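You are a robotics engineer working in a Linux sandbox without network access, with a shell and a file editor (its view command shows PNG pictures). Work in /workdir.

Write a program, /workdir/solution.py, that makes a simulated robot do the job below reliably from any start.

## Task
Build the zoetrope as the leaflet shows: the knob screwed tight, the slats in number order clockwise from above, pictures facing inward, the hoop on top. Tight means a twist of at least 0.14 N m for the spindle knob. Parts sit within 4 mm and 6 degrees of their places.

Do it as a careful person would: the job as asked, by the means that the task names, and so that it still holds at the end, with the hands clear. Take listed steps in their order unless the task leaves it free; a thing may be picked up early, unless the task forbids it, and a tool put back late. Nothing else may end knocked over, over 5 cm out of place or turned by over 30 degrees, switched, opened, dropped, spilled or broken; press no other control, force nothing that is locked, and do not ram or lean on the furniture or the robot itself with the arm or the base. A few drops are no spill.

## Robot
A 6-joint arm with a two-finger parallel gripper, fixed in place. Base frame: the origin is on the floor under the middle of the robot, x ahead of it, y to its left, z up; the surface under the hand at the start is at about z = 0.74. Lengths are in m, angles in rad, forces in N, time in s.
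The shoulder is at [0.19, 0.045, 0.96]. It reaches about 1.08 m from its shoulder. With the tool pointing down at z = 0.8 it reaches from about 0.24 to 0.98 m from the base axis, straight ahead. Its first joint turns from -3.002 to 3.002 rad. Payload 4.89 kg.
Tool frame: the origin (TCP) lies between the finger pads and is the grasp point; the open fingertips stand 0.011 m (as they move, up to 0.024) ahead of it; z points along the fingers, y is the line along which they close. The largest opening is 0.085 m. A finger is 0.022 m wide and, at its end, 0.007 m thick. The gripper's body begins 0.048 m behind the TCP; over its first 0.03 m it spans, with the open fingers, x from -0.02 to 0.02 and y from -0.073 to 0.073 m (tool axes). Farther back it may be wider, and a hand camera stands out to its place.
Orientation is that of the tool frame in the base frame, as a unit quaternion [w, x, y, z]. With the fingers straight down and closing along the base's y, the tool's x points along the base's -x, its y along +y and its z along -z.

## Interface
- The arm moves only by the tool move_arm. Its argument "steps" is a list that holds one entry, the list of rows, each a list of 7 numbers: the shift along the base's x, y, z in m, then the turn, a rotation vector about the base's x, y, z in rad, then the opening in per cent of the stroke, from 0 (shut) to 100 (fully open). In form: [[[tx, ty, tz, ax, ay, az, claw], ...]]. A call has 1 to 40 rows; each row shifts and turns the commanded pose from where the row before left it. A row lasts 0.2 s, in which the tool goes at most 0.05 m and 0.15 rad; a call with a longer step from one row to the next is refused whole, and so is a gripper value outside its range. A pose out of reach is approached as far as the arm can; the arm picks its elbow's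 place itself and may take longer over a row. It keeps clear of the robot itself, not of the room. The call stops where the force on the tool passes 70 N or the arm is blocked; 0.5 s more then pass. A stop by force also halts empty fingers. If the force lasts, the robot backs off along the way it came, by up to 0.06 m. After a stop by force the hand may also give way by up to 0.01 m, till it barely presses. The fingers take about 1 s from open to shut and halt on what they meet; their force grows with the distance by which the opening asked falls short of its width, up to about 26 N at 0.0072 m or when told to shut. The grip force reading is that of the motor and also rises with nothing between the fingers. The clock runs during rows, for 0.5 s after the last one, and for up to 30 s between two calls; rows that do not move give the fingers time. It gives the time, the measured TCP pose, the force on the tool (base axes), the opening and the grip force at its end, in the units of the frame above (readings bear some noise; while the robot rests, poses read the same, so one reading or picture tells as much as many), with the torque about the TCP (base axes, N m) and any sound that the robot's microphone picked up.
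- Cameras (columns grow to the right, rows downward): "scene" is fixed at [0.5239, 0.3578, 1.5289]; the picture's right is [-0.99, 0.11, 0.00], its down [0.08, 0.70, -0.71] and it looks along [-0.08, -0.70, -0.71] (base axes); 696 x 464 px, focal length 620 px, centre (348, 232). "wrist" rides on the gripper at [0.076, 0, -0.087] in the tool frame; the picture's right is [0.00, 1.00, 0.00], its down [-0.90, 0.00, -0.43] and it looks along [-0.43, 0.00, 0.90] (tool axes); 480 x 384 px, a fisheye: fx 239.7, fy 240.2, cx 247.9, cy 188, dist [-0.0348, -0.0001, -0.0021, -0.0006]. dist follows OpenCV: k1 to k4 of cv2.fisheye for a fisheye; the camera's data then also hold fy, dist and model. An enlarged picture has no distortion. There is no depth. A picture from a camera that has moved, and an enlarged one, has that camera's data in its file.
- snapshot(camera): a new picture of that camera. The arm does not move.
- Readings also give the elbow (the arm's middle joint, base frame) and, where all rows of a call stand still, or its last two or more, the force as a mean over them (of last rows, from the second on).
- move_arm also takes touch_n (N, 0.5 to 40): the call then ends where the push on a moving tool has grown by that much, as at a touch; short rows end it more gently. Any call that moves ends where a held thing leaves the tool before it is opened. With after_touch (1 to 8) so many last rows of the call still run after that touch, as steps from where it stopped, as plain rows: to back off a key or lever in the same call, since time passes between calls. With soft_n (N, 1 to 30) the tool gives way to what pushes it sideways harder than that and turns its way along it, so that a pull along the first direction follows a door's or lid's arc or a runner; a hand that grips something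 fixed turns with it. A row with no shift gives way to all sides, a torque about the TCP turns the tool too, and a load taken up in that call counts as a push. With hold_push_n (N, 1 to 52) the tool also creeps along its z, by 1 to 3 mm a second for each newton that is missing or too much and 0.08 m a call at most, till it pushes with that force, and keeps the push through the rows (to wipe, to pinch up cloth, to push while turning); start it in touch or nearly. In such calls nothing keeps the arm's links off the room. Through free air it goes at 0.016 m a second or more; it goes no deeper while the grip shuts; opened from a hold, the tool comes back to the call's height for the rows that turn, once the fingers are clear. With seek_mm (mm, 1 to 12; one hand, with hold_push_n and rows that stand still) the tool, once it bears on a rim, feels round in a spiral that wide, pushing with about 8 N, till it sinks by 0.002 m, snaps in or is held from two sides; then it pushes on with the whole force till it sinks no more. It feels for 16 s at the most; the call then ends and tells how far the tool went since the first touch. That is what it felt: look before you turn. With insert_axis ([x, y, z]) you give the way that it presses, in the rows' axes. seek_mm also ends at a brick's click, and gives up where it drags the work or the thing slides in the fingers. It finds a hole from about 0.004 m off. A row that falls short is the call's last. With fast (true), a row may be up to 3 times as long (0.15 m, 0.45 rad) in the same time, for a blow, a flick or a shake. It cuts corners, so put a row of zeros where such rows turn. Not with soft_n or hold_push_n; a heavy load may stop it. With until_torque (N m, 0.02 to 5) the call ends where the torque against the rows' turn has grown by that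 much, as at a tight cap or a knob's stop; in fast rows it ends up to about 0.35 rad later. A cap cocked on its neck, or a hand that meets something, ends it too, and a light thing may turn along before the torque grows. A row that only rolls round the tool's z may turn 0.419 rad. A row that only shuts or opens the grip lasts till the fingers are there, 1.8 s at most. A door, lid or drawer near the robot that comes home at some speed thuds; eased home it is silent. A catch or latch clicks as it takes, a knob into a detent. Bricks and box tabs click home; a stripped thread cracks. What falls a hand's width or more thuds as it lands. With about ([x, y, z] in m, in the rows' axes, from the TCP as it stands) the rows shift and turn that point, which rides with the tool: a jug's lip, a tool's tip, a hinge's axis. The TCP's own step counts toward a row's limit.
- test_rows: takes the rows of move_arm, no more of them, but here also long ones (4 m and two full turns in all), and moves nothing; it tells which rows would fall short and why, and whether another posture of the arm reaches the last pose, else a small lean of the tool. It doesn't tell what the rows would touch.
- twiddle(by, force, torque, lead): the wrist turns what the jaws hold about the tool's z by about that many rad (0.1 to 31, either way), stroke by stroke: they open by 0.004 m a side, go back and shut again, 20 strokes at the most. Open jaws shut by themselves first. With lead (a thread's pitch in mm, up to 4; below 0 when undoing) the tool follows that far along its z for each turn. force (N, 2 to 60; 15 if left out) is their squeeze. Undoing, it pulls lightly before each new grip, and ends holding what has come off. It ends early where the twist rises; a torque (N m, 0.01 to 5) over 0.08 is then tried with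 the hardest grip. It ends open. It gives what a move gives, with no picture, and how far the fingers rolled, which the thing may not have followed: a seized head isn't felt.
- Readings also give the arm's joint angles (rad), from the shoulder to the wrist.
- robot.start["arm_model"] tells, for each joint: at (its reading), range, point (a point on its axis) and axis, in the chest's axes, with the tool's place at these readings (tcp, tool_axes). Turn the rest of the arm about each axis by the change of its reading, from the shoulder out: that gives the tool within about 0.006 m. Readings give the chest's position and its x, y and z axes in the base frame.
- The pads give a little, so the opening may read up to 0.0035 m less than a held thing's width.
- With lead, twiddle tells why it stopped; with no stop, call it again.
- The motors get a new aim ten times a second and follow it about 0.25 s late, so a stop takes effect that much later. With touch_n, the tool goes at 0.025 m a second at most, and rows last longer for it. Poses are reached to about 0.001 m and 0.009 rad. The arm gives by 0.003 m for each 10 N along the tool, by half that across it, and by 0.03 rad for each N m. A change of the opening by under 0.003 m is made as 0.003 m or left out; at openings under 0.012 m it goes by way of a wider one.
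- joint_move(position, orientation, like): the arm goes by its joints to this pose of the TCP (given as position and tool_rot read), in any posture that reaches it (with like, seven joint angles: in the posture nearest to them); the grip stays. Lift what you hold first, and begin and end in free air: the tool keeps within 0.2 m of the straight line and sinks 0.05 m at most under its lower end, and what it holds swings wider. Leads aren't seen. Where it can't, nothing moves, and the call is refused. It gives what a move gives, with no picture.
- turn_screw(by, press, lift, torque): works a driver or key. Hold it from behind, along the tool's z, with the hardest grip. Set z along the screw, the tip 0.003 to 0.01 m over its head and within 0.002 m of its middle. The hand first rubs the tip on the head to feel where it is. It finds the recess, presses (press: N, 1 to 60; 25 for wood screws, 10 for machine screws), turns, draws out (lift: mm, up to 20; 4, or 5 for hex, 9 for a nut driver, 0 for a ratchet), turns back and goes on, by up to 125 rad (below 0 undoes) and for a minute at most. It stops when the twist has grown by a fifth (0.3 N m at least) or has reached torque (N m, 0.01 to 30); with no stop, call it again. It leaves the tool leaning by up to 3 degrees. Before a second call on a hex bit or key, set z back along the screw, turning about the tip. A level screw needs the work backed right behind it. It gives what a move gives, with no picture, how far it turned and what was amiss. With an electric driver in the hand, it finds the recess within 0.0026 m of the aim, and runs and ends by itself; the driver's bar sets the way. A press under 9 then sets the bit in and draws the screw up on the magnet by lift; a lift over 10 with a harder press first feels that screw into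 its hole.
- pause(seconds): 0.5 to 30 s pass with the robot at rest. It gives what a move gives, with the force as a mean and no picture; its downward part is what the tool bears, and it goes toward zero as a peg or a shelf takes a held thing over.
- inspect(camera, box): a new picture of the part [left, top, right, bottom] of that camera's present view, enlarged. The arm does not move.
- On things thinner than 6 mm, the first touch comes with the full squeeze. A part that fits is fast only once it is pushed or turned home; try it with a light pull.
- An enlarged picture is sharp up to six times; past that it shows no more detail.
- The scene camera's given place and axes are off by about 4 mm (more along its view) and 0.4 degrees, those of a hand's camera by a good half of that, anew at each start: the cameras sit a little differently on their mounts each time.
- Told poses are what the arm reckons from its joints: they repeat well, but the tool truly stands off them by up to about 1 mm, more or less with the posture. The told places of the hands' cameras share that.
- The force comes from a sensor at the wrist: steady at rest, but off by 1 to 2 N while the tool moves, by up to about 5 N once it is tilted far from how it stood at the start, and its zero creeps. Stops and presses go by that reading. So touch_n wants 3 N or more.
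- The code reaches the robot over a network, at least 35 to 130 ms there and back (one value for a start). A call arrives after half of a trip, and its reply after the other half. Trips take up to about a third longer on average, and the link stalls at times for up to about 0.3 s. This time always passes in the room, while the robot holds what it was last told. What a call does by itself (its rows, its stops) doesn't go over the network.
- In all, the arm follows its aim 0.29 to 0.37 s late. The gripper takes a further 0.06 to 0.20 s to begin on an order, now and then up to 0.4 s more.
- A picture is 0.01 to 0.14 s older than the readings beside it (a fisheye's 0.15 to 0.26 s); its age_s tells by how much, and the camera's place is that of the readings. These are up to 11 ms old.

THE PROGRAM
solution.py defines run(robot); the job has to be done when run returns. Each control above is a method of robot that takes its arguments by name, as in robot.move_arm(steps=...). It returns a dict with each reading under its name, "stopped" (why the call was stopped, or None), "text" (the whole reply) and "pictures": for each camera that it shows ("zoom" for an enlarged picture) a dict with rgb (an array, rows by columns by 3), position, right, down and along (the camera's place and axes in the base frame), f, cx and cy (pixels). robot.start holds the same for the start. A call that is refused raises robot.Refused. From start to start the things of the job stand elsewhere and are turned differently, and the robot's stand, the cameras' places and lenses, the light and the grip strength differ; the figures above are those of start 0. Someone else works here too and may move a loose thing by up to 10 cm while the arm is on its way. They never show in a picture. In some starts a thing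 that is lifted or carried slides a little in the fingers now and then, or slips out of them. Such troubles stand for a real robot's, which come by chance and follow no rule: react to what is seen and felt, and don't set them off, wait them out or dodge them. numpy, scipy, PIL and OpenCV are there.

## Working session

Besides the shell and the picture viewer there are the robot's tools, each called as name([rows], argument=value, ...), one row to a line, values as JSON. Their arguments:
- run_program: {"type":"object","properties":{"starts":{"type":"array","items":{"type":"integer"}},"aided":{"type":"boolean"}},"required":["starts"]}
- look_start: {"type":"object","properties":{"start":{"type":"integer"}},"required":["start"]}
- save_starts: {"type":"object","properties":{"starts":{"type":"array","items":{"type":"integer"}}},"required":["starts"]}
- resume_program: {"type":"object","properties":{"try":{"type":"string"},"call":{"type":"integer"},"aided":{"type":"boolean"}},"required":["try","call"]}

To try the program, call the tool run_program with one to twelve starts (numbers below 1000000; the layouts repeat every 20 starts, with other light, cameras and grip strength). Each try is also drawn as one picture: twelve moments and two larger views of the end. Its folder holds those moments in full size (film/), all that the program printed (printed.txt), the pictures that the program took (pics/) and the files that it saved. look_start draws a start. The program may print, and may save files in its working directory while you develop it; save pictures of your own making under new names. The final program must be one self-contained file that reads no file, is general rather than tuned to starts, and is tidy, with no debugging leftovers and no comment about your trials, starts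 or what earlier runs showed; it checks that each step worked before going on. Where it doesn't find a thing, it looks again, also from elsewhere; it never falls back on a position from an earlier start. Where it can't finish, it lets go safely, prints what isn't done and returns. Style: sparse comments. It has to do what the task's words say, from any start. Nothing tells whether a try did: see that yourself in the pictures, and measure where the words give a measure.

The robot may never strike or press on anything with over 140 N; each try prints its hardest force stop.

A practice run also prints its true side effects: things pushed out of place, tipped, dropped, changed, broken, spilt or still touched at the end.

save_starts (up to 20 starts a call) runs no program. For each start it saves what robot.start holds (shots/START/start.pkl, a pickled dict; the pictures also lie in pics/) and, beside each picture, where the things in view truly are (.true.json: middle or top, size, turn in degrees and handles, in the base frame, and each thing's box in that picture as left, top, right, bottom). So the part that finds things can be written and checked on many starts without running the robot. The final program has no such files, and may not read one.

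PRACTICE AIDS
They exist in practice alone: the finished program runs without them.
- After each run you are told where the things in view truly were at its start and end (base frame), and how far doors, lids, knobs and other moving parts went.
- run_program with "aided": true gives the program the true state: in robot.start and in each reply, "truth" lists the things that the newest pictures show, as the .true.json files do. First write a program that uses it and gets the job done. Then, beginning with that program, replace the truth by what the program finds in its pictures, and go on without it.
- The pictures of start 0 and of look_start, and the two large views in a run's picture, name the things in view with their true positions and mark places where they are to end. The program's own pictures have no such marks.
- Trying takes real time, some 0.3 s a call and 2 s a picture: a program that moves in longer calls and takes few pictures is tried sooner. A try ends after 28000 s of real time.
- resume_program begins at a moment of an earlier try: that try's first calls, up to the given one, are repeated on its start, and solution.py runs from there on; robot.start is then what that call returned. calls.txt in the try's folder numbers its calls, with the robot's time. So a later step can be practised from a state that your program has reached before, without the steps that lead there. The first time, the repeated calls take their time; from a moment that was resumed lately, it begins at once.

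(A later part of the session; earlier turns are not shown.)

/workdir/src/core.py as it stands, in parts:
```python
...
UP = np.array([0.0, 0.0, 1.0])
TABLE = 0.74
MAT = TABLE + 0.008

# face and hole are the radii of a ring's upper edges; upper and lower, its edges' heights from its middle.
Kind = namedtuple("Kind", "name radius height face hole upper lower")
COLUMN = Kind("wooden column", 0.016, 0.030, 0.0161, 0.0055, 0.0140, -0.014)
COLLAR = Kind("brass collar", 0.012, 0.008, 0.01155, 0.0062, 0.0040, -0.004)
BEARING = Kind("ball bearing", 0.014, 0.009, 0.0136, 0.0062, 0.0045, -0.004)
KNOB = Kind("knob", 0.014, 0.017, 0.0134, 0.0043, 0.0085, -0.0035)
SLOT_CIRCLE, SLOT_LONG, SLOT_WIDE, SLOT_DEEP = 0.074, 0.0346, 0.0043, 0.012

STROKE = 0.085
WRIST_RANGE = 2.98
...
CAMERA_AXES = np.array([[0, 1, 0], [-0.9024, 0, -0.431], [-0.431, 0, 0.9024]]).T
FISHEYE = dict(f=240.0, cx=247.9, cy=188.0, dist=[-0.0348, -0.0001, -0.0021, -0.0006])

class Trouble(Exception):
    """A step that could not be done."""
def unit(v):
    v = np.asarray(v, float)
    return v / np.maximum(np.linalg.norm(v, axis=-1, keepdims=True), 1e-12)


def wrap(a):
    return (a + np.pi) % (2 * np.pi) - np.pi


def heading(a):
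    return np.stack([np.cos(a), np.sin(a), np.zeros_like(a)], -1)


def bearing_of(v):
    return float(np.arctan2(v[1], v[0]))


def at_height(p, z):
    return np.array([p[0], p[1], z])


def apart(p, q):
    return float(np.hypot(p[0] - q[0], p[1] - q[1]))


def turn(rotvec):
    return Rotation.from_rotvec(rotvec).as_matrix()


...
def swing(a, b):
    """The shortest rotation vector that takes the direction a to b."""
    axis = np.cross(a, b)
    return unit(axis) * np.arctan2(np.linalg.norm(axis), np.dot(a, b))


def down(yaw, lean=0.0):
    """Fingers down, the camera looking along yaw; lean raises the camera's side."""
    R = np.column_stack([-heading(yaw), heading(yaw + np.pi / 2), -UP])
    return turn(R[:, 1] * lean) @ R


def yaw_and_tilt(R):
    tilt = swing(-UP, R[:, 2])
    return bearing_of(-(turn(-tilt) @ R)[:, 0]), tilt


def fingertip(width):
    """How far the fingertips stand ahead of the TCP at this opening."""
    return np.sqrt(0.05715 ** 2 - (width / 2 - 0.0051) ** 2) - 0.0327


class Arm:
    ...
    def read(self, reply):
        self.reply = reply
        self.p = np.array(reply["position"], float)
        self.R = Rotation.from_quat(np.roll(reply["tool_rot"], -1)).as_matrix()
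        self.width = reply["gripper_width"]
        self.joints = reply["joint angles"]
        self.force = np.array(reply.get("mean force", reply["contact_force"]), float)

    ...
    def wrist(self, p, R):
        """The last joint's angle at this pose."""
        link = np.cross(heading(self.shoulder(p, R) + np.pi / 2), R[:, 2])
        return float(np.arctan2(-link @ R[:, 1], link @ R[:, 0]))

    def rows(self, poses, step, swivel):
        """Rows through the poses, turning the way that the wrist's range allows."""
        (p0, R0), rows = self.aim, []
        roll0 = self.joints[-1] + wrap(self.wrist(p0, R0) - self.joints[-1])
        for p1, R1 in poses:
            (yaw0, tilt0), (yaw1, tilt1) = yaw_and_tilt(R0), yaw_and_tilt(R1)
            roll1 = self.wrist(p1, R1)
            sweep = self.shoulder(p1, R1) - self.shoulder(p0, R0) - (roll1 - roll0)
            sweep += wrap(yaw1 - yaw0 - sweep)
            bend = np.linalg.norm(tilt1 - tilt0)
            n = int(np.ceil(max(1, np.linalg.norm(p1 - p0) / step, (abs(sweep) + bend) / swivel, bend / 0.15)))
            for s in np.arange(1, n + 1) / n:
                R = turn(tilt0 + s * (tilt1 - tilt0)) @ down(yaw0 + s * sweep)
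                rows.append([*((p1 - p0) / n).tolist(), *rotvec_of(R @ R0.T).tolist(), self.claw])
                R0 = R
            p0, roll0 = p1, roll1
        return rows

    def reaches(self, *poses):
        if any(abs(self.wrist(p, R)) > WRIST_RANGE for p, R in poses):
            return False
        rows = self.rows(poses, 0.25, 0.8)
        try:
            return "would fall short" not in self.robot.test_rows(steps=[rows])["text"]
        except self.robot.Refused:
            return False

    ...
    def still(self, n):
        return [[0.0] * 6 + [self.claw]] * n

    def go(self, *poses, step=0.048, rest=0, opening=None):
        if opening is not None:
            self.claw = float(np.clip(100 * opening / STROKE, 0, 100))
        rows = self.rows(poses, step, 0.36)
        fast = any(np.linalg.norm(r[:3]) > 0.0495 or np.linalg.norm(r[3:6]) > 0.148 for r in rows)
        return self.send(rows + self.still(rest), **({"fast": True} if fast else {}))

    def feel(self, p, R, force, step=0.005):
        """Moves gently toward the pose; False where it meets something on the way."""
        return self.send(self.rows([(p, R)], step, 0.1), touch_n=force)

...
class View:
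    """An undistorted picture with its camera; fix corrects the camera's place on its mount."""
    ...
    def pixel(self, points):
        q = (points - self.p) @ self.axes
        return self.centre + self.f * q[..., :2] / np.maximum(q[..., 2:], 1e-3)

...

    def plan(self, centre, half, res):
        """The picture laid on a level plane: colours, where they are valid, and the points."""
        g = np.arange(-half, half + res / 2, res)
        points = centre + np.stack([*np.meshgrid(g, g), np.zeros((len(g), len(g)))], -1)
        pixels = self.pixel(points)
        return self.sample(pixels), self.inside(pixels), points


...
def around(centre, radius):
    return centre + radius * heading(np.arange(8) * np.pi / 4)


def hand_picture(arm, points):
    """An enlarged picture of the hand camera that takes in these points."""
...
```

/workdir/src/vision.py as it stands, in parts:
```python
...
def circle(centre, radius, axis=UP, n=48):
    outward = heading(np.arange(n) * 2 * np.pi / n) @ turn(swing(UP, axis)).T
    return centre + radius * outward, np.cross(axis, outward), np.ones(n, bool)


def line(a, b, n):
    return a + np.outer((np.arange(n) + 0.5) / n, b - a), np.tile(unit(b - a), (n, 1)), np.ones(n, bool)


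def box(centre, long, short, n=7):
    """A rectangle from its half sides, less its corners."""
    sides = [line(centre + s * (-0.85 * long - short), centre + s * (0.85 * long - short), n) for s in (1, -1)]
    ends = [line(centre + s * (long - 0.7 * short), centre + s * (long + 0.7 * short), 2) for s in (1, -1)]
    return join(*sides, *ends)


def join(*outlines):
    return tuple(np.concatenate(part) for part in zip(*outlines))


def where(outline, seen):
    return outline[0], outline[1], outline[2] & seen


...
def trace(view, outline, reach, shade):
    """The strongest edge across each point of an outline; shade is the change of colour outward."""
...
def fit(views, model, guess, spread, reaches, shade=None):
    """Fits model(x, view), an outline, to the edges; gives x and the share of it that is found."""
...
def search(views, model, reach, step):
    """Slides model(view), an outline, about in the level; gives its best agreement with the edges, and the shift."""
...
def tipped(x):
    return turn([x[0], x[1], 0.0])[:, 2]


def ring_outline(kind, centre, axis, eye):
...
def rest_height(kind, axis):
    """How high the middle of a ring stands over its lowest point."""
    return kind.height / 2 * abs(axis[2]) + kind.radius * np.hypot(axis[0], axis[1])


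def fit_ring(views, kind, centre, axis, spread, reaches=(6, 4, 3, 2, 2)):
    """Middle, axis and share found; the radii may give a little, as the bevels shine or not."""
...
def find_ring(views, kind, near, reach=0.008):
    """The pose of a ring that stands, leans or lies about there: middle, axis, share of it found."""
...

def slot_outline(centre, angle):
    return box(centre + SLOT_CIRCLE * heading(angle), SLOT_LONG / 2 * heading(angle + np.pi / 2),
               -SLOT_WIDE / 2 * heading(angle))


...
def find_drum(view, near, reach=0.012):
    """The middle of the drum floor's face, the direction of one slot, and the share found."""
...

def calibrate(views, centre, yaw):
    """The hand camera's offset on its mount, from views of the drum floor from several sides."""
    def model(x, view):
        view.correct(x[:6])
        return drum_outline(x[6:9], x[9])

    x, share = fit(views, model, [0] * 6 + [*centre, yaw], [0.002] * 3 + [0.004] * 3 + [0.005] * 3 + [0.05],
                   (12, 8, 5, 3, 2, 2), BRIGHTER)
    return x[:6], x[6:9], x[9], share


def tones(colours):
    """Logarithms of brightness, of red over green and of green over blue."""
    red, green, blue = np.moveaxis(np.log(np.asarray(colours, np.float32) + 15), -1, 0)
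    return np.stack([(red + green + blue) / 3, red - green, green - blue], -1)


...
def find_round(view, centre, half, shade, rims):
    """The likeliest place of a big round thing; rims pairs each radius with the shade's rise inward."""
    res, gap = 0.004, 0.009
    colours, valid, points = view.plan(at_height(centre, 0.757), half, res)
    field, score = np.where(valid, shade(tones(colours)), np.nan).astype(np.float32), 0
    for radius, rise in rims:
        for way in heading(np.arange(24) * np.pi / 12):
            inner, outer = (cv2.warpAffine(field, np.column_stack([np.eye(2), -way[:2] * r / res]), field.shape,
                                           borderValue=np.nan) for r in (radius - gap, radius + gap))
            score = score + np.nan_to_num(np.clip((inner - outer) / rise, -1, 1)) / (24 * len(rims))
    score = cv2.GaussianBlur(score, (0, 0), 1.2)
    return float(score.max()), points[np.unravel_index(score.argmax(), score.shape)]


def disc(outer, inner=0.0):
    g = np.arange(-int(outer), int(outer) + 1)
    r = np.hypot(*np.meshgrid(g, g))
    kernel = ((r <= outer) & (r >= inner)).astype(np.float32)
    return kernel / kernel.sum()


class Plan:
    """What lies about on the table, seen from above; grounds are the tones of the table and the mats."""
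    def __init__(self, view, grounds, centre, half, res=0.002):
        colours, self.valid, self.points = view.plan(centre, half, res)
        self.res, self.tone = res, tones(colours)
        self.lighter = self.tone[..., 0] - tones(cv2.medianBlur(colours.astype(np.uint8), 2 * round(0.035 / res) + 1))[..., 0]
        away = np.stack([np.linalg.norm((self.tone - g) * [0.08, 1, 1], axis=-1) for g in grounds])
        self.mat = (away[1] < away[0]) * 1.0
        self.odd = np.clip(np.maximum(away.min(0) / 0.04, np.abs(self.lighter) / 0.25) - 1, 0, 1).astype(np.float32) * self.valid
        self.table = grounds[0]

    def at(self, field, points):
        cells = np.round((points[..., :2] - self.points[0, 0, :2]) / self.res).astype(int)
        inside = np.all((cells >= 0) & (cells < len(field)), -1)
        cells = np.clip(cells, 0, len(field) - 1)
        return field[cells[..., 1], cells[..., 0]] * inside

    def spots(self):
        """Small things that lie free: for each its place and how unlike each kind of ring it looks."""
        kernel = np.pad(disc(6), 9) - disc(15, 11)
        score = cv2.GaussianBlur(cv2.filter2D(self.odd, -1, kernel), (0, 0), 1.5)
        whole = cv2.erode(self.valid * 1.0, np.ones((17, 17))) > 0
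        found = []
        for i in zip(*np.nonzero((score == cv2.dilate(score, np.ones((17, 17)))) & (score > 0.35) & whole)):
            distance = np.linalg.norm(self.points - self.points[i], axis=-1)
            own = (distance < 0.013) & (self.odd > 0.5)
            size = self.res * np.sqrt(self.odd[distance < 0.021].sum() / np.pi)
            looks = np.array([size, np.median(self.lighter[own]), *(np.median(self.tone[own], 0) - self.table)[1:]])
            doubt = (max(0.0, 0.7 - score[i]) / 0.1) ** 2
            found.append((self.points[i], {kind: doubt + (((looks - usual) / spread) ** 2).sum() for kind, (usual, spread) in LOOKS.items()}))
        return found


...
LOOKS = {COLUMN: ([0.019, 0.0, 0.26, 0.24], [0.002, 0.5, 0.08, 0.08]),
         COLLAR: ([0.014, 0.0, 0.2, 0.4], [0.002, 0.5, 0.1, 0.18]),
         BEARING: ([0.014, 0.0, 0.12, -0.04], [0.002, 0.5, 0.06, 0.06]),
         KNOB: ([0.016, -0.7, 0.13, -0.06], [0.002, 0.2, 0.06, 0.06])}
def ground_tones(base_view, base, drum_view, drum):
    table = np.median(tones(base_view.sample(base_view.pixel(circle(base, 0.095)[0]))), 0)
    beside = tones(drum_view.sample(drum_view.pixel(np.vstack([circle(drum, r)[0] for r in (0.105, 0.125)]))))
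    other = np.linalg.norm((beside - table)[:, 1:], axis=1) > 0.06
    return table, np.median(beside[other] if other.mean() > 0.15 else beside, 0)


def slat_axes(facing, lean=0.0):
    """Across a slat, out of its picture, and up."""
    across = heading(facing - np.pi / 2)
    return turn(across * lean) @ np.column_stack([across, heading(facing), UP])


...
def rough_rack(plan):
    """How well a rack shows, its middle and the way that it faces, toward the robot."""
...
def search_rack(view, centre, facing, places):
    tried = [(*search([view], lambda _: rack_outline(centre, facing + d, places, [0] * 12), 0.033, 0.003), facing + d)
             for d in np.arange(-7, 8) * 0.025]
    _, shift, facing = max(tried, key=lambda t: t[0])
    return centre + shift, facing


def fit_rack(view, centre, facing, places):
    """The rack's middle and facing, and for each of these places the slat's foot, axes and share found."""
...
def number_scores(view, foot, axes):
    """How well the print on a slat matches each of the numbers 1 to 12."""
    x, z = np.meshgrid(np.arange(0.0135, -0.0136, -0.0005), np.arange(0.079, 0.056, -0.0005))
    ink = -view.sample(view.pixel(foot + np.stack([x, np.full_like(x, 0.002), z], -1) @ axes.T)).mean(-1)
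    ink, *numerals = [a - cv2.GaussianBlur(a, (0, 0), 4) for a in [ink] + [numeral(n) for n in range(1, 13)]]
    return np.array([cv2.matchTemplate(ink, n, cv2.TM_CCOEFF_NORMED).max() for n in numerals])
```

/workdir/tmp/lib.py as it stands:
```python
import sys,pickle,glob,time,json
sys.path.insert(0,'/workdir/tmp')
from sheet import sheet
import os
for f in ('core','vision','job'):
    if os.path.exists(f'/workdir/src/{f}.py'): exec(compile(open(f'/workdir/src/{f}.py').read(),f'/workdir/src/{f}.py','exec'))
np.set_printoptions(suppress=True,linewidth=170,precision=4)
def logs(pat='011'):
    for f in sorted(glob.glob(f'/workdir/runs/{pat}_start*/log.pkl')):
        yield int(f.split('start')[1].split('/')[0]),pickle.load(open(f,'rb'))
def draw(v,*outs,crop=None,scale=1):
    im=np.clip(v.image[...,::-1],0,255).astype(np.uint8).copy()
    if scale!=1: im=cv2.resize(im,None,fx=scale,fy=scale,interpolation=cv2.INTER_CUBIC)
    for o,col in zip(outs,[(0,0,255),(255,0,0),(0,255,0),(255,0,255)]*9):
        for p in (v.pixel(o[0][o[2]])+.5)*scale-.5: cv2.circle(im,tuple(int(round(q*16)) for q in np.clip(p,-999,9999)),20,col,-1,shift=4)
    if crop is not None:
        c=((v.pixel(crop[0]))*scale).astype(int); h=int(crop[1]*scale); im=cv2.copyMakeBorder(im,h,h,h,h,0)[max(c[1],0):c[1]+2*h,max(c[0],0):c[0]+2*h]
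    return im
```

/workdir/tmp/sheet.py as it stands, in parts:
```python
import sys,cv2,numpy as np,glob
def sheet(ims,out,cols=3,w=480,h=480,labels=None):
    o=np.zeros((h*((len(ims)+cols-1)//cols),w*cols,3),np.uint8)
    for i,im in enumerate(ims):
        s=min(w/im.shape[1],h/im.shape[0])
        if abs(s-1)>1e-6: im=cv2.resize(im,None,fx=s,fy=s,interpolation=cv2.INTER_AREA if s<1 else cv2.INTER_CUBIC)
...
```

```bash
cd /workdir && cat > tmp/u3.py <<'E'
from lib import *
big=pickle.load(open('tmp/big.pkl','rb'))
def rounds(view,centre,half,shade,rims):
    res, gap = 0.004, 0.009
    colours, valid, points = view.plan(at_height(centre, 0.757), half, res)
    field, score = np.where(valid, shade(tones(colours)), np.nan).astype(np.float32), 0
    for radius, rise in rims:
        for way in heading(np.arange(24) * np.pi / 12):
            inner, outer = (cv2.warpAffine(field, np.column_stack([np.eye(2), -way[:2] * r / res]), field.shape,
                                           borderValue=np.nan) for r in (radius - gap, radius + gap))
            score = score + np.nan_to_num(np.clip((inner - outer) / rise, -1, 1)) / (24 * len(rims))
    score = cv2.GaussianBlur(score, (0, 0), 1.2)
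    peaks=(score==cv2.dilate(score,np.ones((15,15))))&(score>0.4)
    return list(points[peaks][np.argsort(-score[peaks])])
for s in range(20):
    d=pickle.load(open(f'shots/{s}/start.pkl','rb')); v=View(d['pictures']['scene']); t=time.process_time()
    c=rounds(v,np.array([.35,-.2,0]),0.8,woodness,[(0.087,0.2)])[:5]
    o=[]
    for p in c:
        q,y,sh=find_drum(v,at_height(p,0.766),0.02); o.append((round(sh,2),round(apart(q,big[s]['D'])*1e3)))
    B=at_height(big[s]['B'],TABLE);D=at_height(big[s]['D'],MAT)
    G=ground_tones(v,B,v,D)
    sc,C,f=rough_rack(Plan(v,G,at_height(big[s]['H'],0.79),0.42))
    print(s,o,round(time.process_time()-t,2),round(sc,2),round(apart(C,big[s]['rack'])*1e3),round(wrap(f-big[s]['ry']+np.pi/2),2))
E
python3 tmp/u3.py
```

```text
0 [(1.0, 4), (0.23, 575)] 0.32 0.66 444 -0.12
1 [(1.0, 1), (0.23, 675), (0.29, 744)] 0.37 0.67 9 -0.03
2 [(1.0, 10), (0.31, 619), (0.21, 297)] 0.36 0.51 678 -2.32
3 [(1.0, 7), (0.26, 666), (0.32, 651)] 0.34 0.67 15 0.0
4 [(1.0, 7), (0.37, 505), (0.17, 287), (0.25, 408), (0.27, 506)] 0.47 0.73 72 0.07
5 [(1.0, 4), (0.23, 683), (0.32, 627), (0.27, 478), (0.22, 414)] 0.47 0.65 14 0.01
6 [(1.0, 4), (0.31, 522), (0.26, 403)] 0.35 0.65 390 0.02
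7 [(1.0, 2), (0.32, 572), (0.27, 508)] 0.34 0.65 529 0.03
8 [(1.0, 6), (0.28, 755)] 0.28 0.6 466 -2.45
9 [(1.0, 5), (0.31, 627), (0.35, 457)] 0.34 0.66 107 0.08
10 [(1.0, 6), (0.31, 497), (0.21, 422), (0.25, 496)] 0.41 0.7 62 0.05
11 [(1.0, 4), (0.21, 536), (0.27, 610)] 0.35 0.6 20 0.02
12 [(0.21, 615), (1.0, 2), (0.34, 647)] 0.33 0.62 452 0.6
13 [(1.0, 2), (0.25, 586), (0.24, 462), (0.16, 557), (0.23, 268)] 0.47 0.64 391 -0.02
14 [(1.0, 7), (0.32, 596), (0.34, 444), (0.19, 535)] 0.41 0.62 458 -0.12
15 [(1.0, 5), (0.25, 636), (0.27, 657), (0.32, 465)] 0.41 0.69 8 -0.02
16 [(1.0, 4), (0.31, 608), (0.09, 298), (0.27, 484)] 0.41 0.79 600 -0.07
17 [(1.0, 4), (0.27, 482)] 0.28 0.61 595 -0.7
18 [(1.0, 2), (0.27, 538), (0.25, 449)] 0.36 0.65 76 0.0
19 [(1.0, 8), (0.34, 607), (0.2, 348), (0.25, 466)] 0.41 0.71 62 -0.02
```

```bash
cd /workdir && cat > src/e9.py <<'E'
def run(robot):
    a=Arm(robot); B=np.array([0.407,-0.401,0]); R=down(-0.8)
    u=heading(np.radians(52)); n=heading(np.radians(-38))
    a.go((at_height(B-0.095*n,0.9),R),opening=0); a.go((at_height(B-0.095*n,0.7665),R),rest=3); p0=a.p
    for f in (4,10):
        print(a.feel(at_height(B-0.06*n,0.7665),R,f),np.round((a.p-p0)@n,4),a.force)
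    a.go((p0,R)); a.go((at_height(p0,0.93),R))
    C=np.array([0.2365,-0.6845,0])
    q=C+0.17*u
    a.go((at_height(q,0.93),R)); a.go((at_height(q,0.777),R),rest=3); p0=a.p
    for f in (4,10):
        print(a.feel(at_height(C+0.125*u,0.777),R,f),np.round((a.p-p0)@u,4),a.force)
    a.go((p0,R)); a.go((at_height(p0,0.93),R))
E
cat src/core.py src/vision.py src/e9.py > solution.py; python3 - <<'E'
import pickle,numpy as np,json,glob
for s in range(20):
    th=json.load(open(f'/workdir/shots/{s}/pics/000_scene.true.json'))['things']
    print(s,max(round(float(np.linalg.norm(np.array(t['centre'][:2])-[.06,0])),3) for t in th if 'slat' not in t['name']),end='; ')
E
```

```text
0 0.741; 1 0.715; 2 0.753; 3 0.721; 4 0.75; 5 0.706; 6 0.77; 7 0.698; 8 0.663; 9 0.688; 10 0.804; 11 0.831; 12 0.763; 13 0.831; 14 0.698; 15 0.743; 16 0.72; 17 0.794; 18 0.744; 19 0.827; 
```

run_program(starts=[0], aided=true)

```text
start 0: the program ran to its end; ended at 19 s after 12 calls; force stops 0; side effects: none; picture: runs/014_start0/film.png
truly, at the start (base frame, m): wooden column middle [0.549, -0.38, 0.755], turned -127.0 degrees; brass collar middle [0.753, -0.141, 0.752], turned -176.0 degrees; ball bearing middle [0.761, -0.24, 0.752], turned 136.0 degrees; drum floor middle [0.548, -0.173, 0.762], turned -135.0 degrees; brass collar middle [0.336, -0.291, 0.744], turned -70.0 degrees; picture slat middle [0.286, -0.683, 0.793], turned -128.0 degrees; picture slat middle [0.27, -0.613, 0.793], turned -128.0 degrees; picture slat middle [0.231, -0.754, 0.793], turned -128.0 degrees; picture slat middle [0.16, -0.756, 0.793], turned -128.0 degrees; picture slat middle [0.215, -0.685, 0.793], turned -128.0 degrees; picture slat middle [0.258, -0.718, 0.793],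 turned -128.0 degrees; picture slat middle [0.297, -0.578, 0.793], turned -128.0 degrees; picture slat middle [0.313, -0.647, 0.793], turned -128.0 degrees; picture slat middle [0.187, -0.72, 0.793], turned -128.0 degrees; picture slat middle [0.203, -0.79, 0.793], turned -128.0 degrees; picture slat middle [0.242, -0.649, 0.793], turned -128.0 degrees
truly, at the end (base frame, m): wooden column middle [0.549, -0.38, 0.755], turned -127.0 degrees; brass collar middle [0.753, -0.141, 0.752], turned -176.0 degrees; ball bearing middle [0.761, -0.24, 0.752], turned 136.0 degrees; drum floor middle [0.548, -0.173, 0.762], turned -135.0 degrees; brass collar middle [0.336, -0.291, 0.744], turned -70.0 degrees; picture slat middle [0.258, -0.709, 0.793], turned -131.0 degrees; picture slat middle [0.241, -0.64, 0.795], turned -131.0 degrees; picture slat middle [0.199, -0.777, 0.793], turned -131.0 degrees; picture slat middle [0.128, -0.774, 0.793], turned -131.0 degrees; picture slat middle [0.187, -0.706, 0.793], turned -131.0 degrees; picture slat middle [0.228, -0.742, 0.793], turned -131.0 degrees; picture slat middle [0.266, -0.609, 0.798], turned -130.0 degrees; picture slat middle [0.288, -0.675, 0.793], turned -131.0 degrees; picture slat middle [0.158, -0.74, 0.793], turned -131.0 degrees; picture slat middle [0.169, -0.811, 0.793], turned -131.0 degrees; picture slat middle [0.215, -0.67, 0.793], turned -131.0 degrees
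False 0.0178 [ 0.1 -0.3  0. ]
False 0.02 [-0.1 -0.1  0. ]
False -0.0141 [ 0.2 -0.4  0. ]
True -0.0435 [2.4 2.5 3. ]
```

```bash
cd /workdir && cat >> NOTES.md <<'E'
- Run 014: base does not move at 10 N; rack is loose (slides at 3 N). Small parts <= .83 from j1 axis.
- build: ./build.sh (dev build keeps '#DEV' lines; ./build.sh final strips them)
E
python3 - <<'E'
import re
p='/workdir/src/core.py'; s=open(p).read()
s=s.replace('''SLOT_CIRCLE, SLOT_LONG, SLOT_WIDE, SLOT_DEEP = 0.074, 0.0346, 0.0043, 0.012
''','''BASE_RADIUS, BASE_RIM, SPINDLE_TIP = 0.070, 0.7482, 0.861
DRUM_RADIUS, DRUM_THICK, HUB_RADIUS, DRUM_FACE = 0.087, 0.018, 0.016, 0.8225
SLOT_CIRCLE, SLOT_LONG, SLOT_WIDE, SLOT_DEEP = 0.074, 0.0346, 0.0043, 0.012
SLAT = np.array([0.034, 0.004, 0.090])
SLAT_TOP = DRUM_FACE - SLOT_DEEP + SLAT[2]
HOOP_OUTER, HOOP_INNER, HOOP_HEIGHT, HOOP_LID = 0.0878, 0.066, 0.014, 0.004
''')
s=s.replace('''# face and hole are the radii of a ring's upper edges; upper and lower, its edges' heights from its middle.
Kind = namedtuple("Kind", "name radius height face hole upper lower")
COLUMN = Kind("wooden column", 0.016, 0.030, 0.0161, 0.0055, 0.0140, -0.014)
COLLAR = Kind("brass collar", 0.012, 0.008, 0.01155, 0.0062, 0.0040, -0.004)
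BEARING = Kind("ball bearing", 0.014, 0.009, 0.0136, 0.0062, 0.0045, -0.004)
KNOB = Kind("knob", 0.014, 0.017, 0.0134, 0.0043, 0.0085, -0.0035)
''','''# face and hole: the radii of a ring's upper edges; upper and lower: its edges' heights from its middle;
# depth: how far past its middle the fingertips go.
Kind = namedtuple("Kind", "name radius height face hole upper lower depth")
COLUMN = Kind("wooden column", 0.016, 0.030, 0.0161, 0.0055, 0.0140, -0.014, 0.0)
COLLAR = Kind("brass collar", 0.012, 0.008, 0.01155, 0.0062, 0.0040, -0.004, 0.003)
BEARING = Kind("ball bearing", 0.014, 0.009, 0.0136, 0.0062, 0.0045, -0.004, 0.0035)
KNOB = Kind("knob", 0.014, 0.017, 0.0134, 0.0043, 0.0085, -0.0035, 0.0015)
''')
s=s.replace('''        rows = self.rows(poses, 0.25, 0.8)
''','''        rows = self.rows(poses, 0.12, 0.8)
''')
s=s.replace('''            p0, roll0 = p1, roll1
        return rows
''','''            p0, roll0 = p1, roll1
            rows += self.still(1) if n > 1 and p1 is not poses[-1][0] else []
        return rows
''')
s=s.replace('''    def plan(self, centre, half, res):
        """The picture laid on a level plane: colours, where they are valid, and the points."""''','''    def plan(self, centre, half, res):
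        """The picture laid on a level plane: colours, where they are valid, and the points."""''')
open(p,'w').write(s)

p='/workdir/src/vision.py'; s=open(p).read()
a=s.index('def slot_outline'); b=s.index('def calibrate')
s=s[:a]+'''def fit_circle(view, centre, axis, radius, spread, reaches):
    """The rim of a red thing: middle, axis and share found."""
    frame = turn(swing(UP, axis))
    x, share = fit([view], lambda x, _: circle(x[:3], radius, frame @ tipped(x[3:]), 90), [*centre, 0, 0], spread, reaches, LESS_RED)
    return x[:3], frame @ tipped(x[3:]), share


def slot_outline(angle):
    return box(SLOT_CIRCLE * heading(angle), SLOT_LONG / 2 * heading(angle + np.pi / 2), -SLOT_WIDE / 2 * heading(angle))


SLOTS = join(*[slot_outline(-k * np.pi / 6) for k in range(12)])
FIXED = 1e-7
BRIGHTER = np.ones(3) / 3
LESS_RED = np.array([-1.0, 0.5, 0.5])


def drum_outline(centre, yaw, axis=UP):
    R = turn(swing(UP, axis)) @ turn(yaw * UP)
    return centre + SLOTS[0] @ R.T, SLOTS[1] @ R.T, SLOTS[2]


def find_drum(view, near, reach=0.012, axis=UP, seen=lambda yaw: True, spread=(0.005, 0.005, 0.005, 0.02, 0.02)):
    """The middle of the drum floor's face, its axis, the direction of one slot, and the share found."""
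    tried = [(*search([view], lambda _: where(drum_outline(near, yaw, axis), seen(yaw)), reach, 0.002), yaw)
             for yaw in np.arange(12) * np.pi / 72]
    _, shift, yaw = max(tried, key=lambda t: t[0])
    frame, shown = turn(swing(UP, axis)), seen(yaw)
    x, share = fit([view], lambda x, _: where(drum_outline(x[:3], x[5], frame @ tipped(x[3:])), shown),
                   [*near + shift, 0, 0, yaw], [*spread, 0.05], (7, 4, 3, 2), BRIGHTER)
    return x[:3], frame @ tipped(x[3:]), x[5], share


'''+s[b:]
s=s.replace('''    """The likeliest place of a big round thing; rims pairs each radius with the shade's rise inward."""''','''    """Likely places of a big round thing, best first; rims pairs each radius with the shade's rise inward."""''')
s=s.replace('''    return float(score.max()), points[np.unravel_index(score.argmax(), score.shape)]
''','''    peaks = (score == cv2.dilate(score, np.ones((15, 15)))) & (score > 0.45)
    return list(points[peaks][np.argsort(-score[peaks])])
''')
s=s.replace('''        self.res, self.tone = res, tones(colours)
''','''        self.valid &= view.pixel(self.points)[..., 1] < view.centre[1] + CLEAR_OF_FINGERS * view.f
        self.res, self.tone = res, tones(colours)
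''')
s=s.replace('''    def spots(self):''','''    def bulky(self):
        """Points, 2 cm apart, that large things cover."""
        cover = cv2.morphologyEx(np.uint8(self.odd > 0.5), cv2.MORPH_CLOSE, np.ones((5, 5)))
        cover = cv2.morphologyEx(cover, cv2.MORPH_OPEN, np.uint8(disc(0.03 / self.res) > 0))
        stride = round(0.02 / self.res)
        return self.points[::stride, ::stride][cover[::stride, ::stride] > 0]

    def spots(self):''')
s+='''

def hidden(points, eye, boxes):
    """Which points lie behind any of these boxes, each a middle, axes and half sides."""
    behind = np.zeros(len(points), bool)
    for middle, axes, half in boxes:
        start, way = (points - middle) @ axes, (eye - points) @ axes + 1e-12
        enter, leave = np.sort([(-half - start) / way, (half - start) / way], 0)
        behind |= np.maximum(enter.max(1), 0) < np.minimum(leave.min(1), 1)
    return behind


def slat_box(foot, axes):
    return foot + SLAT[2] / 2 * axes[:, 2], axes, SLAT / 2


def slot_place(centre, yaw, slot):
    """The foot and the axes of a slat that stands in this slot, counted clockwise."""
    angle = yaw - slot * np.pi / 6
    return centre + SLOT_CIRCLE * heading(angle) - SLOT_DEEP * UP, slat_axes(angle + np.pi)


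def sight_slots(view, centre, yaw, filled, boxes):
    """Follows the drum as it fills: its middle, the direction of slot 0, and the share found."""
    def seen(yaw):
        standing = [slat_box(*slot_place(centre, yaw, k)) for k in range(filled)]
        return ~hidden(drum_outline(centre, yaw)[0], view.p, standing + boxes)

    def nearest(angle):
        return yaw + wrap(12 * (angle - yaw)) / 12

    def aligned(angle):
        return np.roll(seen(nearest(angle)).reshape(12, -1), round((angle - nearest(angle)) * 6 / np.pi), 0).ravel()

    middle, _, angle, share = find_drum(view, centre, 0.0, UP, aligned, (0.001, 0.001, 0.0003, 0.002, 0.002))
    turns = nearest(angle) + np.arange(12) * np.pi / 6
    agreement = [np.sum(trace(view, drum_outline(middle, t), 1.5, BRIGHTER)[3] == seen(t)) for t in turns]
    best = int(np.argmax(agreement))
    note('phase', agreement[0], sorted(agreement[1:])[-1])  #DEV
    return middle, turns[best if agreement[best] > agreement[0] + 12 else 0], share


def edge_outline(foot, axes, eye):
    """The narrow side of a held slat that is toward the eye: its flanks, its lower end and its upper end."""
    side = np.sign((eye - foot) @ axes[:, 0])
    a, b, c, d, e, f = foot + side * SLAT[0] / 2 * axes[:, 0] + np.array(
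        [[0, y * side * SLAT[1] / 2, z] for y, z in ((-1, 0), (1, 0), (1, 0.055), (-1, 0.055), (1, SLAT[2]), (-1, SLAT[2]))]) @ axes.T
    return join(line(b, c, 14), line(d, a, 14)), line(0.8 * a + 0.2 * b, 0.2 * a + 0.8 * b, 4), line(0.8 * e + 0.2 * f, 0.2 * e + 0.8 * f, 4)


def fit_held_slat(view, foot, axes):
    """A slat in the fingers, which may have slid or turned in its own plane: foot, axes and share found."""
    hold = np.array([0, 0, SLAT[2] - 0.012])

    def pose(x):
        turned = axes @ turn([x[3], x[4], 0])
        return foot + axes @ (hold + x[:3]) - turned @ hold, turned

    spread = [0.001, 0.0005, 0.002, 0.01, 0.03]
    x, _ = fit([view], lambda x, _: edge_outline(*pose(x), view.p)[0], np.zeros(5), [FIXED, 0.0005, FIXED, 0.01, FIXED], (8, 4, 2), BRIGHTER)
    x, _ = fit([view], lambda x, _: edge_outline(*pose(x), view.p)[1], x, [0.001, FIXED, 0.002, FIXED, 0.03], (50, 4), BRIGHTER)
    x, share = fit([view], lambda x, _: join(*edge_outline(*pose(x), view.p)[:2]), x, spread, (3, 2), BRIGHTER)
    note('held', np.round(x * 1e3, 2), round(share, 2))  #DEV
    return *pose(x), share


def fit_standing_slat(view, foot, axes):
    """How far a slat's top stands over its due height, and the share of it found."""
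    def model(x, _):
        return box(foot + axes @ [0, x[0], SLAT[2] + x[1]], SLAT[0] / 2 * axes[:, 0], SLAT[1] / 2 * axes[:, 1])

    x, share = fit([view], model, [0, 0], [0.002, 0.003], (16, 6, 3, 2), BRIGHTER)
    note('stands', np.round(x * 1e3, 2), round(share, 2))  #DEV
    return x[1], share
'''
open(p,'w').write(s)
p='/workdir/src/core.py'; s=open(p).read()
s=s.replace('''FISHEYE = dict(''','''CLEAR_OF_FINGERS = 0.14
FISHEYE = dict(''')
open(p,'w').write(s)
E
cat > src/job.py <<'E'


# Points on the hand, its camera and the wrist, in the tool frame.
HAND = np.array([[x, s * y, z] for s in (1, -1) for x, y, z in (
    (0, 0.025, 0.01), (0.015, 0.05, -0.02), (-0.015, 0.05, -0.02), (0.02, 0.073, -0.05), (-0.02, 0.073, -0.05), (-0.04, 0.02, -0.08),
    (0.07, 0.025, -0.06), (0.11, 0.025, -0.07), (0.04, 0.04, -0.18), (-0.04, 0.04, -0.18), (0.06, 0.04, -0.26), (-0.06, 0.04, -0.26))])
ROUND_ABOUT = np.vstack([np.zeros(3), around(np.zeros(3), 0.0015)[::2], around(np.zeros(3), 0.003)])
SURVEY, OVER_ALL, OVER_SPINDLE, CLOSE_UP = 1.15, 1.06, 0.95, 0.87
TWIST = 0.2

Spot = namedtuple("Spot", "place costs")


class Job:
    def __init__(self, robot):
        self.robot, self.arm = robot, Arm(robot)
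        self.fix = np.zeros(6)
        self.base = self.drum = self.hoop = self.rack = self.grounds = self.taken = None
        self.spots, self.tall = [], np.zeros((0, 3))
        self.filled = 0

    # Moving and looking

    def crowding(self, p, R):
        """How deep the hand would be in the things that stand about; each counts as an upright cylinder."""
        things = [[*spot.place[:2], 0.02, 0.78] for spot in self.spots] + [[*point[:2], 0.03, 1.02] for point in self.tall]
        things += [[*self.base[:2], 0.025, SPINDLE_TIP + 0.01], [*self.drum[:2], DRUM_RADIUS + 0.015, self.drum[2] + 0.02],
                   [0, 0, 9, MAT + 0.005]]
        things, points = np.array(things), (p + HAND @ R.T)[:, None]
        inside = things[:, 2] - np.linalg.norm(points[..., :2] - things[:, :2], axis=-1)
        return np.clip(np.minimum(inside, things[:, 3] - points[..., 2]), 0, 0.03).max(1).sum() / 0.03

    def move(self, *poses, **options):
        if not self.arm.go(*poses, **options):
            raise Trouble(self.arm.reply["stopped"] or "the arm fell short")

    def route(self, p, R, height):
        """Up, across and down to the pose, round the robot's body if need be; None if there is no way."""
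        start, turned = self.arm.aim
        if any(self.crowding(at_height(start + s * (p - start), height), R) > 0.1 for s in np.linspace(0.1, 0.9, 9)):
            height = max(height, OVER_ALL if apart(start, p) > 0.05 else 0)
        first, last = at_height(start, max(start[2], height)), at_height(p, max(p[2], height))
        sweep = wrap(bearing_of(last) - bearing_of(first))

        def corner(share, like):
            back = turn((share - 1) * sweep * UP)
            return at_height(apart(like, [0, 0]) * heading(bearing_of(first) + share * sweep), max(first[2], last[2])), back @ R

        for corners in ([], [corner(0.5, first), corner(1, first)], [corner(0, last), corner(0.5, last)]):
            poses = [(first, turned)] * int(first[2] > start[2]) + corners + [(last, R)] * int(last[2] > p[2]) + [(p, R)]
            if self.arm.reaches(*poses):
                return poses

    def travel(self, p, R, height=OVER_SPINDLE, **options):
        poses = self.route(p, R, height)
        if poses is None:
            raise Trouble("the arm finds no way there")
        self.move(*poses, **{"step": 0.048 if self.taken else 0.08, **options})

    def look(self, *points):
        return View(hand_picture(self.arm, np.vstack(points)), self.fix)

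    def overlook(self, place, radius, height=SURVEY):
        """A picture of a place, from as nearly above it as the arm gets."""
        yaw = bearing_of(place)
        for shift in (0, 0.06, 0.12, 0.2, 0.3, 0.45):
            p = at_height(place + shift * unit(self.base - place), height)
            R = down(yaw, -np.arctan2(max(0, (place - p) @ heading(yaw)), height - place[2] + 0.1))
            poses = self.route(p, R, OVER_SPINDLE)
            if poses:
                self.move(*poses, step=0.08, rest=2)
                return self.look(around(place, radius))
        raise Trouble("the arm cannot look there")

    def tiles(self, near):
        """Places to look at, starting near this one."""
        along, out = unit(self.side * [1, 1, 0]), unit(np.cross(self.side, UP))
        out *= np.sign(out @ self.base)
        grid = [self.base + (0.03 + 0.33 * i) * along + (0.05 + 0.25 * j) * out for i in range(-1, 3) for j in range(-1, 2)]
        return sorted((at_height(p, MAT + 0.004) for p in grid if 0.3 < apart(p, [0, 0]) < 1), key=lambda p: apart(p, near))

    # Gripping

    def take(self, p, R, opening, width, height=OVER_SPINDLE):
        arm = self.arm
        self.travel(p - 0.035 * R[:, 2], R, height, opening=opening)
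        if not arm.feel(p, R, 5) and np.linalg.norm(arm.p - p) > 0.003:
            raise Trouble("the fingers met something")
        arm.grip(0)
        self.taken = p, R, opening
        note('grip', arm.width, np.round((arm.p - p) * 1e3, 1), np.round(arm.force, 1))  #DEV
        if abs(arm.width - width + 0.0005) > min(0.003, width / 2):
            raise Trouble("the fingers did not close on it as they should")
        self.held_width = arm.width
        gripped = arm.p, arm.R
        self.move((p + 0.02 * UP, R), step=0.007)
        return gripped

    def check_held(self):
        if self.arm.width < max(0.002, self.held_width - 0.004):
            raise Trouble("it has left the fingers")

    def lower(self, p, R, nudges, slack, force=5):
        """Lowers what is held to the pose; where it is stopped on the way, lifts it and tries beside."""
        arm = self.arm
        for nudge in nudges:
            if nudge.any():
                self.move((at_height(arm.aim[0], arm.p[2] + 0.009), R), (at_height(p + nudge, arm.p[2] + 0.009), R), step=0.005)
            done = arm.feel(p + nudge, R, force) or arm.p[2] < p[2] + slack
            note('lower', np.round(nudge * 1e3, 1), np.round((arm.p - p) * 1e3, 1), np.round(arm.force, 1), done)  #DEV
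            self.check_held()
            if done:
                return
        raise Trouble("it does not go home")

    def release(self, rise):
        arm = self.arm
        arm.grip(self.taken[2])
        self.taken = None
        self.move((arm.aim[0] + rise * UP, arm.aim[1]), step=0.02, rest=2)

    def let_go(self):
        """Puts what is still held back where it was, and lifts the hand clear."""
        arm = self.arm
        if self.taken and arm.width > 0.002 and np.linalg.norm(arm.p - self.taken[0]) > 0.01:
            p, R, _ = self.taken
            poses = self.route(p + 0.02 * UP, R, OVER_ALL) or self.route(p + 0.02 * UP, R, OVER_SPINDLE)
            if poses and arm.go(*poses):
                arm.feel(p, R, 4)
        if self.taken:
            arm.grip(self.taken[2])
        self.taken = None
        arm.go((at_height(arm.p, max(arm.p[2], OVER_SPINDLE)), arm.R), step=0.03)

    # Finding things

    def find_large(self, view, near, half):
        """The base, the drum floor and the hoop, as far as this picture shows them."""
        bases = find_round(view, near, half, redness, [(BASE_RADIUS, 0.3)])
        hoops = find_round(view, near, half, redness, [(0.086, 0.3), (0.063, -0.3)])
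        drums = [find_drum(view, at_height(p, MAT + DRUM_THICK), 0.02) for p in find_round(view, near, half, woodness, [(DRUM_RADIUS, 0.2)])[:6]]
        return bases[:1], [drum[0] for drum in drums if drum[3] > 0.6][:1], hoops[:1]

    def get_bearings(self):
        arm, ahead = self.arm, np.array([0.35, -0.2, TABLE])
        found = self.find_large(View(self.robot.snapshot(camera="scene")["pictures"]["scene"]), ahead, 0.8)
        for way in (-0.2, -0.8, -1.4, 0.4):
            if all(found):
                break
            self.base = self.drum = at_height(0.5 * heading(way), TABLE)
            for view in (self.overlook(at_height(0.65 * heading(way), TABLE), 0.35),
                         View(self.robot.snapshot(camera="scene")["pictures"]["scene"])):
                found = [old or new for old, new in zip(found, self.find_large(view, ahead, 0.8))]
        if not all(found):
            raise Trouble("the base, the drum floor and the hoop are not all to be seen")
        self.base, self.drum, self.hoop = (f[0] for f in found)
        self.side = self.drum - self.base
        arm.claw = 50.0
        tiles = [self.tiles(p)[0] for p in (self.base, self.base + 0.36 * unit(self.side))]
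        views = [self.overlook(tile, 0.24) for tile in tiles]
        self.grounds = ground_tones(views[0], at_height(self.base, TABLE), views[1], at_height(self.drum, MAT))
        for tile, view in zip(tiles, views):
            self.survey(tile, view)
        self.calibrate()

    def sight_drum(self):
        """Finds the loose drum floor from close above: its middle, axis and a slot's direction."""
        for tile in [None, self.drum] + self.tiles(self.drum):
            if tile is not None:
                drums = self.find_large(self.overlook(tile, 0.24), tile, 0.3)[1]
                if not drums:
                    continue
                self.drum = drums[0]
            *pose, share = find_drum(self.overlook(self.drum, 0.1, self.drum[2] + 0.13), self.drum, 0.016)
            note('drum', pose, share)  #DEV
            if share > 0.6:
                self.drum = pose[0]
                return pose
        raise Trouble("the drum floor is not to be seen")

    def calibrate(self):
        """Finds how the hand camera sits on its mount, from the drum floor's slots and the base's rim."""
        self.fix = np.zeros(6)
        centre, _, yaw = self.sight_drum()
        views = []
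        for side in (1, 0, -1):
            way = bearing_of(centre) + 1.3 * side
            self.move((centre + 0.11 * UP - 0.03 * side * heading(way + np.pi / 2), down(way)), rest=2)
            views.append(self.look(around(centre, 0.1)))
        fix, centre, _, share = calibrate(views, centre, yaw)
        if share < 0.7:
            raise Trouble("the views of the drum floor do not agree")
        self.fix = fix
        view = self.overlook(self.base, 0.095, OVER_SPINDLE)
        rim = at_height(self.base, BASE_RIM)
        rim += search([view], lambda _: circle(rim, BASE_RADIUS), 0.02, 0.002)[1]
        rim, _, share = fit_circle(view, rim, UP, BASE_RADIUS, [0.005, 0.005, 0.008, FIXED, FIXED], (12, 6, 3, 2))
        if share < 0.5:
            raise Trouble("the base's rim is not clear")
        self.fix[:3] += CAMERA_AXES.T @ [0, 0, rim[2] - BASE_RIM]
        self.base, self.drum = at_height(rim, BASE_RIM), centre + (BASE_RIM - rim[2]) * UP
        note('fix', np.round(self.fix, 5), self.base, self.drum, share)  #DEV

    def survey(self, place, view=None):
        """Notes the small things and the tall things round a place."""
        plan = Plan(view or self.overlook(place, 0.24), self.grounds, place, 0.3)

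        def loose(p):
            return apart(p, self.base) > 0.08 and apart(p, self.drum) > 0.09

        seen = cv2.erode(plan.valid * 1.0, np.ones((17, 17)))
        self.spots = [spot for spot in self.spots if not plan.at(seen, spot.place)] + [Spot(*s) for s in plan.spots() if loose(s[0])]
        tall = [p for p in plan.bulky() if apart(p, self.base) > 0.11 and min(apart(p, self.drum), apart(p, self.hoop)) > 0.13]
        self.tall = np.vstack([self.tall[plan.at(seen, self.tall) == 0], *tall])
        note('spots', [(np.round(s.place[:2], 3).tolist(), np.round(list(s.costs.values())).astype(int).tolist()) for s in self.spots if min(s.costs.values()) < 14], len(self.tall))  #DEV

    def examine(self, place):
        """Looks at a small thing from two sides: its kind, middle and axis, and the two views."""
        p, yaws = at_height(place, CLOSE_UP), bearing_of(place) + 0.3 * np.arange(-9, 9)
        costs = np.array([self.crowding(p, down(yaw)) + 0.02 * abs(yaw - bearing_of(place)) for yaw in yaws])
        first = np.argmin(np.convolve(costs, np.ones(5), "valid"))
        self.travel(p, down(yaws[first]), opening=0.045, rest=2)
        views = [self.look(around(place, 0.055))]
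        self.move((p, down(yaws[first + 4])), rest=2)
        views.append(self.look(around(place, 0.055)))
        fits = {kind: find_ring(views, kind, place, 0.012) for kind in LOOKS}
        kind = max(fits, key=lambda k: fits[k][2])
        centre, axis, share = fits[kind]
        note('examine', [round(f[2], 2) for f in fits.values()], np.round(centre, 4), np.round(axis, 2))  #DEV
        if axis[2] > np.cos(0.1):
            centre, axis = at_height(centre, min((TABLE, MAT), key=lambda z: abs(z + kind.height / 2 - centre[2])) + kind.height / 2), UP
        return kind if share > 0.4 else None, centre, axis, views

    def find(self, kind):
        def doubt(spot):
            return min(spot.costs[kind], spot.costs.get(None, min(spot.costs.values()) + 8))

        known = sorted(self.spots, key=doubt)[:1]
        near = known[0].place if known and doubt(known[0]) < 10 else self.drum
        for tile in [None, near] + self.tiles(near):
            if tile is not None:
                self.survey(tile)
            likely = [spot for spot in self.spots if doubt(spot) < (10 if tile is None else 16)]
            for spot in sorted(likely, key=lambda s: max(doubt(s), 7) + apart(s.place, self.base))[:3]:
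                self.spots = [other for other in self.spots if other is not spot]
                found, centre, axis, views = self.examine(spot.place)
                if found is kind:
                    return centre, axis, views
                if found:
                    self.spots.append(Spot(centre, {k: 0 if k is found else 99 for k in [*LOOKS, None]}))
        raise Trouble("it is not to be seen")

    # The spindle

    def choose_grasp(self, kind, centre, axis, views):
        """The pose that takes a ring most nearly along its axis with room for the fingers and the hand."""
        floor = centre[2] - rest_height(kind, axis)
        plans = [Plan(view, self.grounds, at_height(centre, floor + 0.004), 0.05, 0.001) for view in views]
        odd = np.minimum(plans[0].odd, plans[1].odd)
        if axis[2] > 0.99 and floor < MAT - 0.004 and kind is not COLUMN:
            odd = np.maximum(odd, plans[0].mat * plans[1].mat)
        pads = np.array([[x, s * (kind.radius + y), 0] for s in (1, -1) for x in np.arange(-12, 13, 2) * 0.001 for y in np.arange(3, 16, 2) * 0.001])
        ends = [axis, -axis] if axis[2] < 0.3 else [axis]
        if axis[2] > 0.999:
            poses = [(axis, down(yaw)) for yaw in np.arange(36) * np.pi / 18]
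        else:
            poses = [(end, down(bearing_of(axis) + flip, lean)) for end in ends for flip in (0, np.pi) for lean in np.arange(-0.55, 1.0, 0.05)]
        options = []
        for end, R in poses:
            lean, left = np.arcsin(R[2, 0]), np.arctan2(end @ R[:, 0], -end @ R[:, 2])
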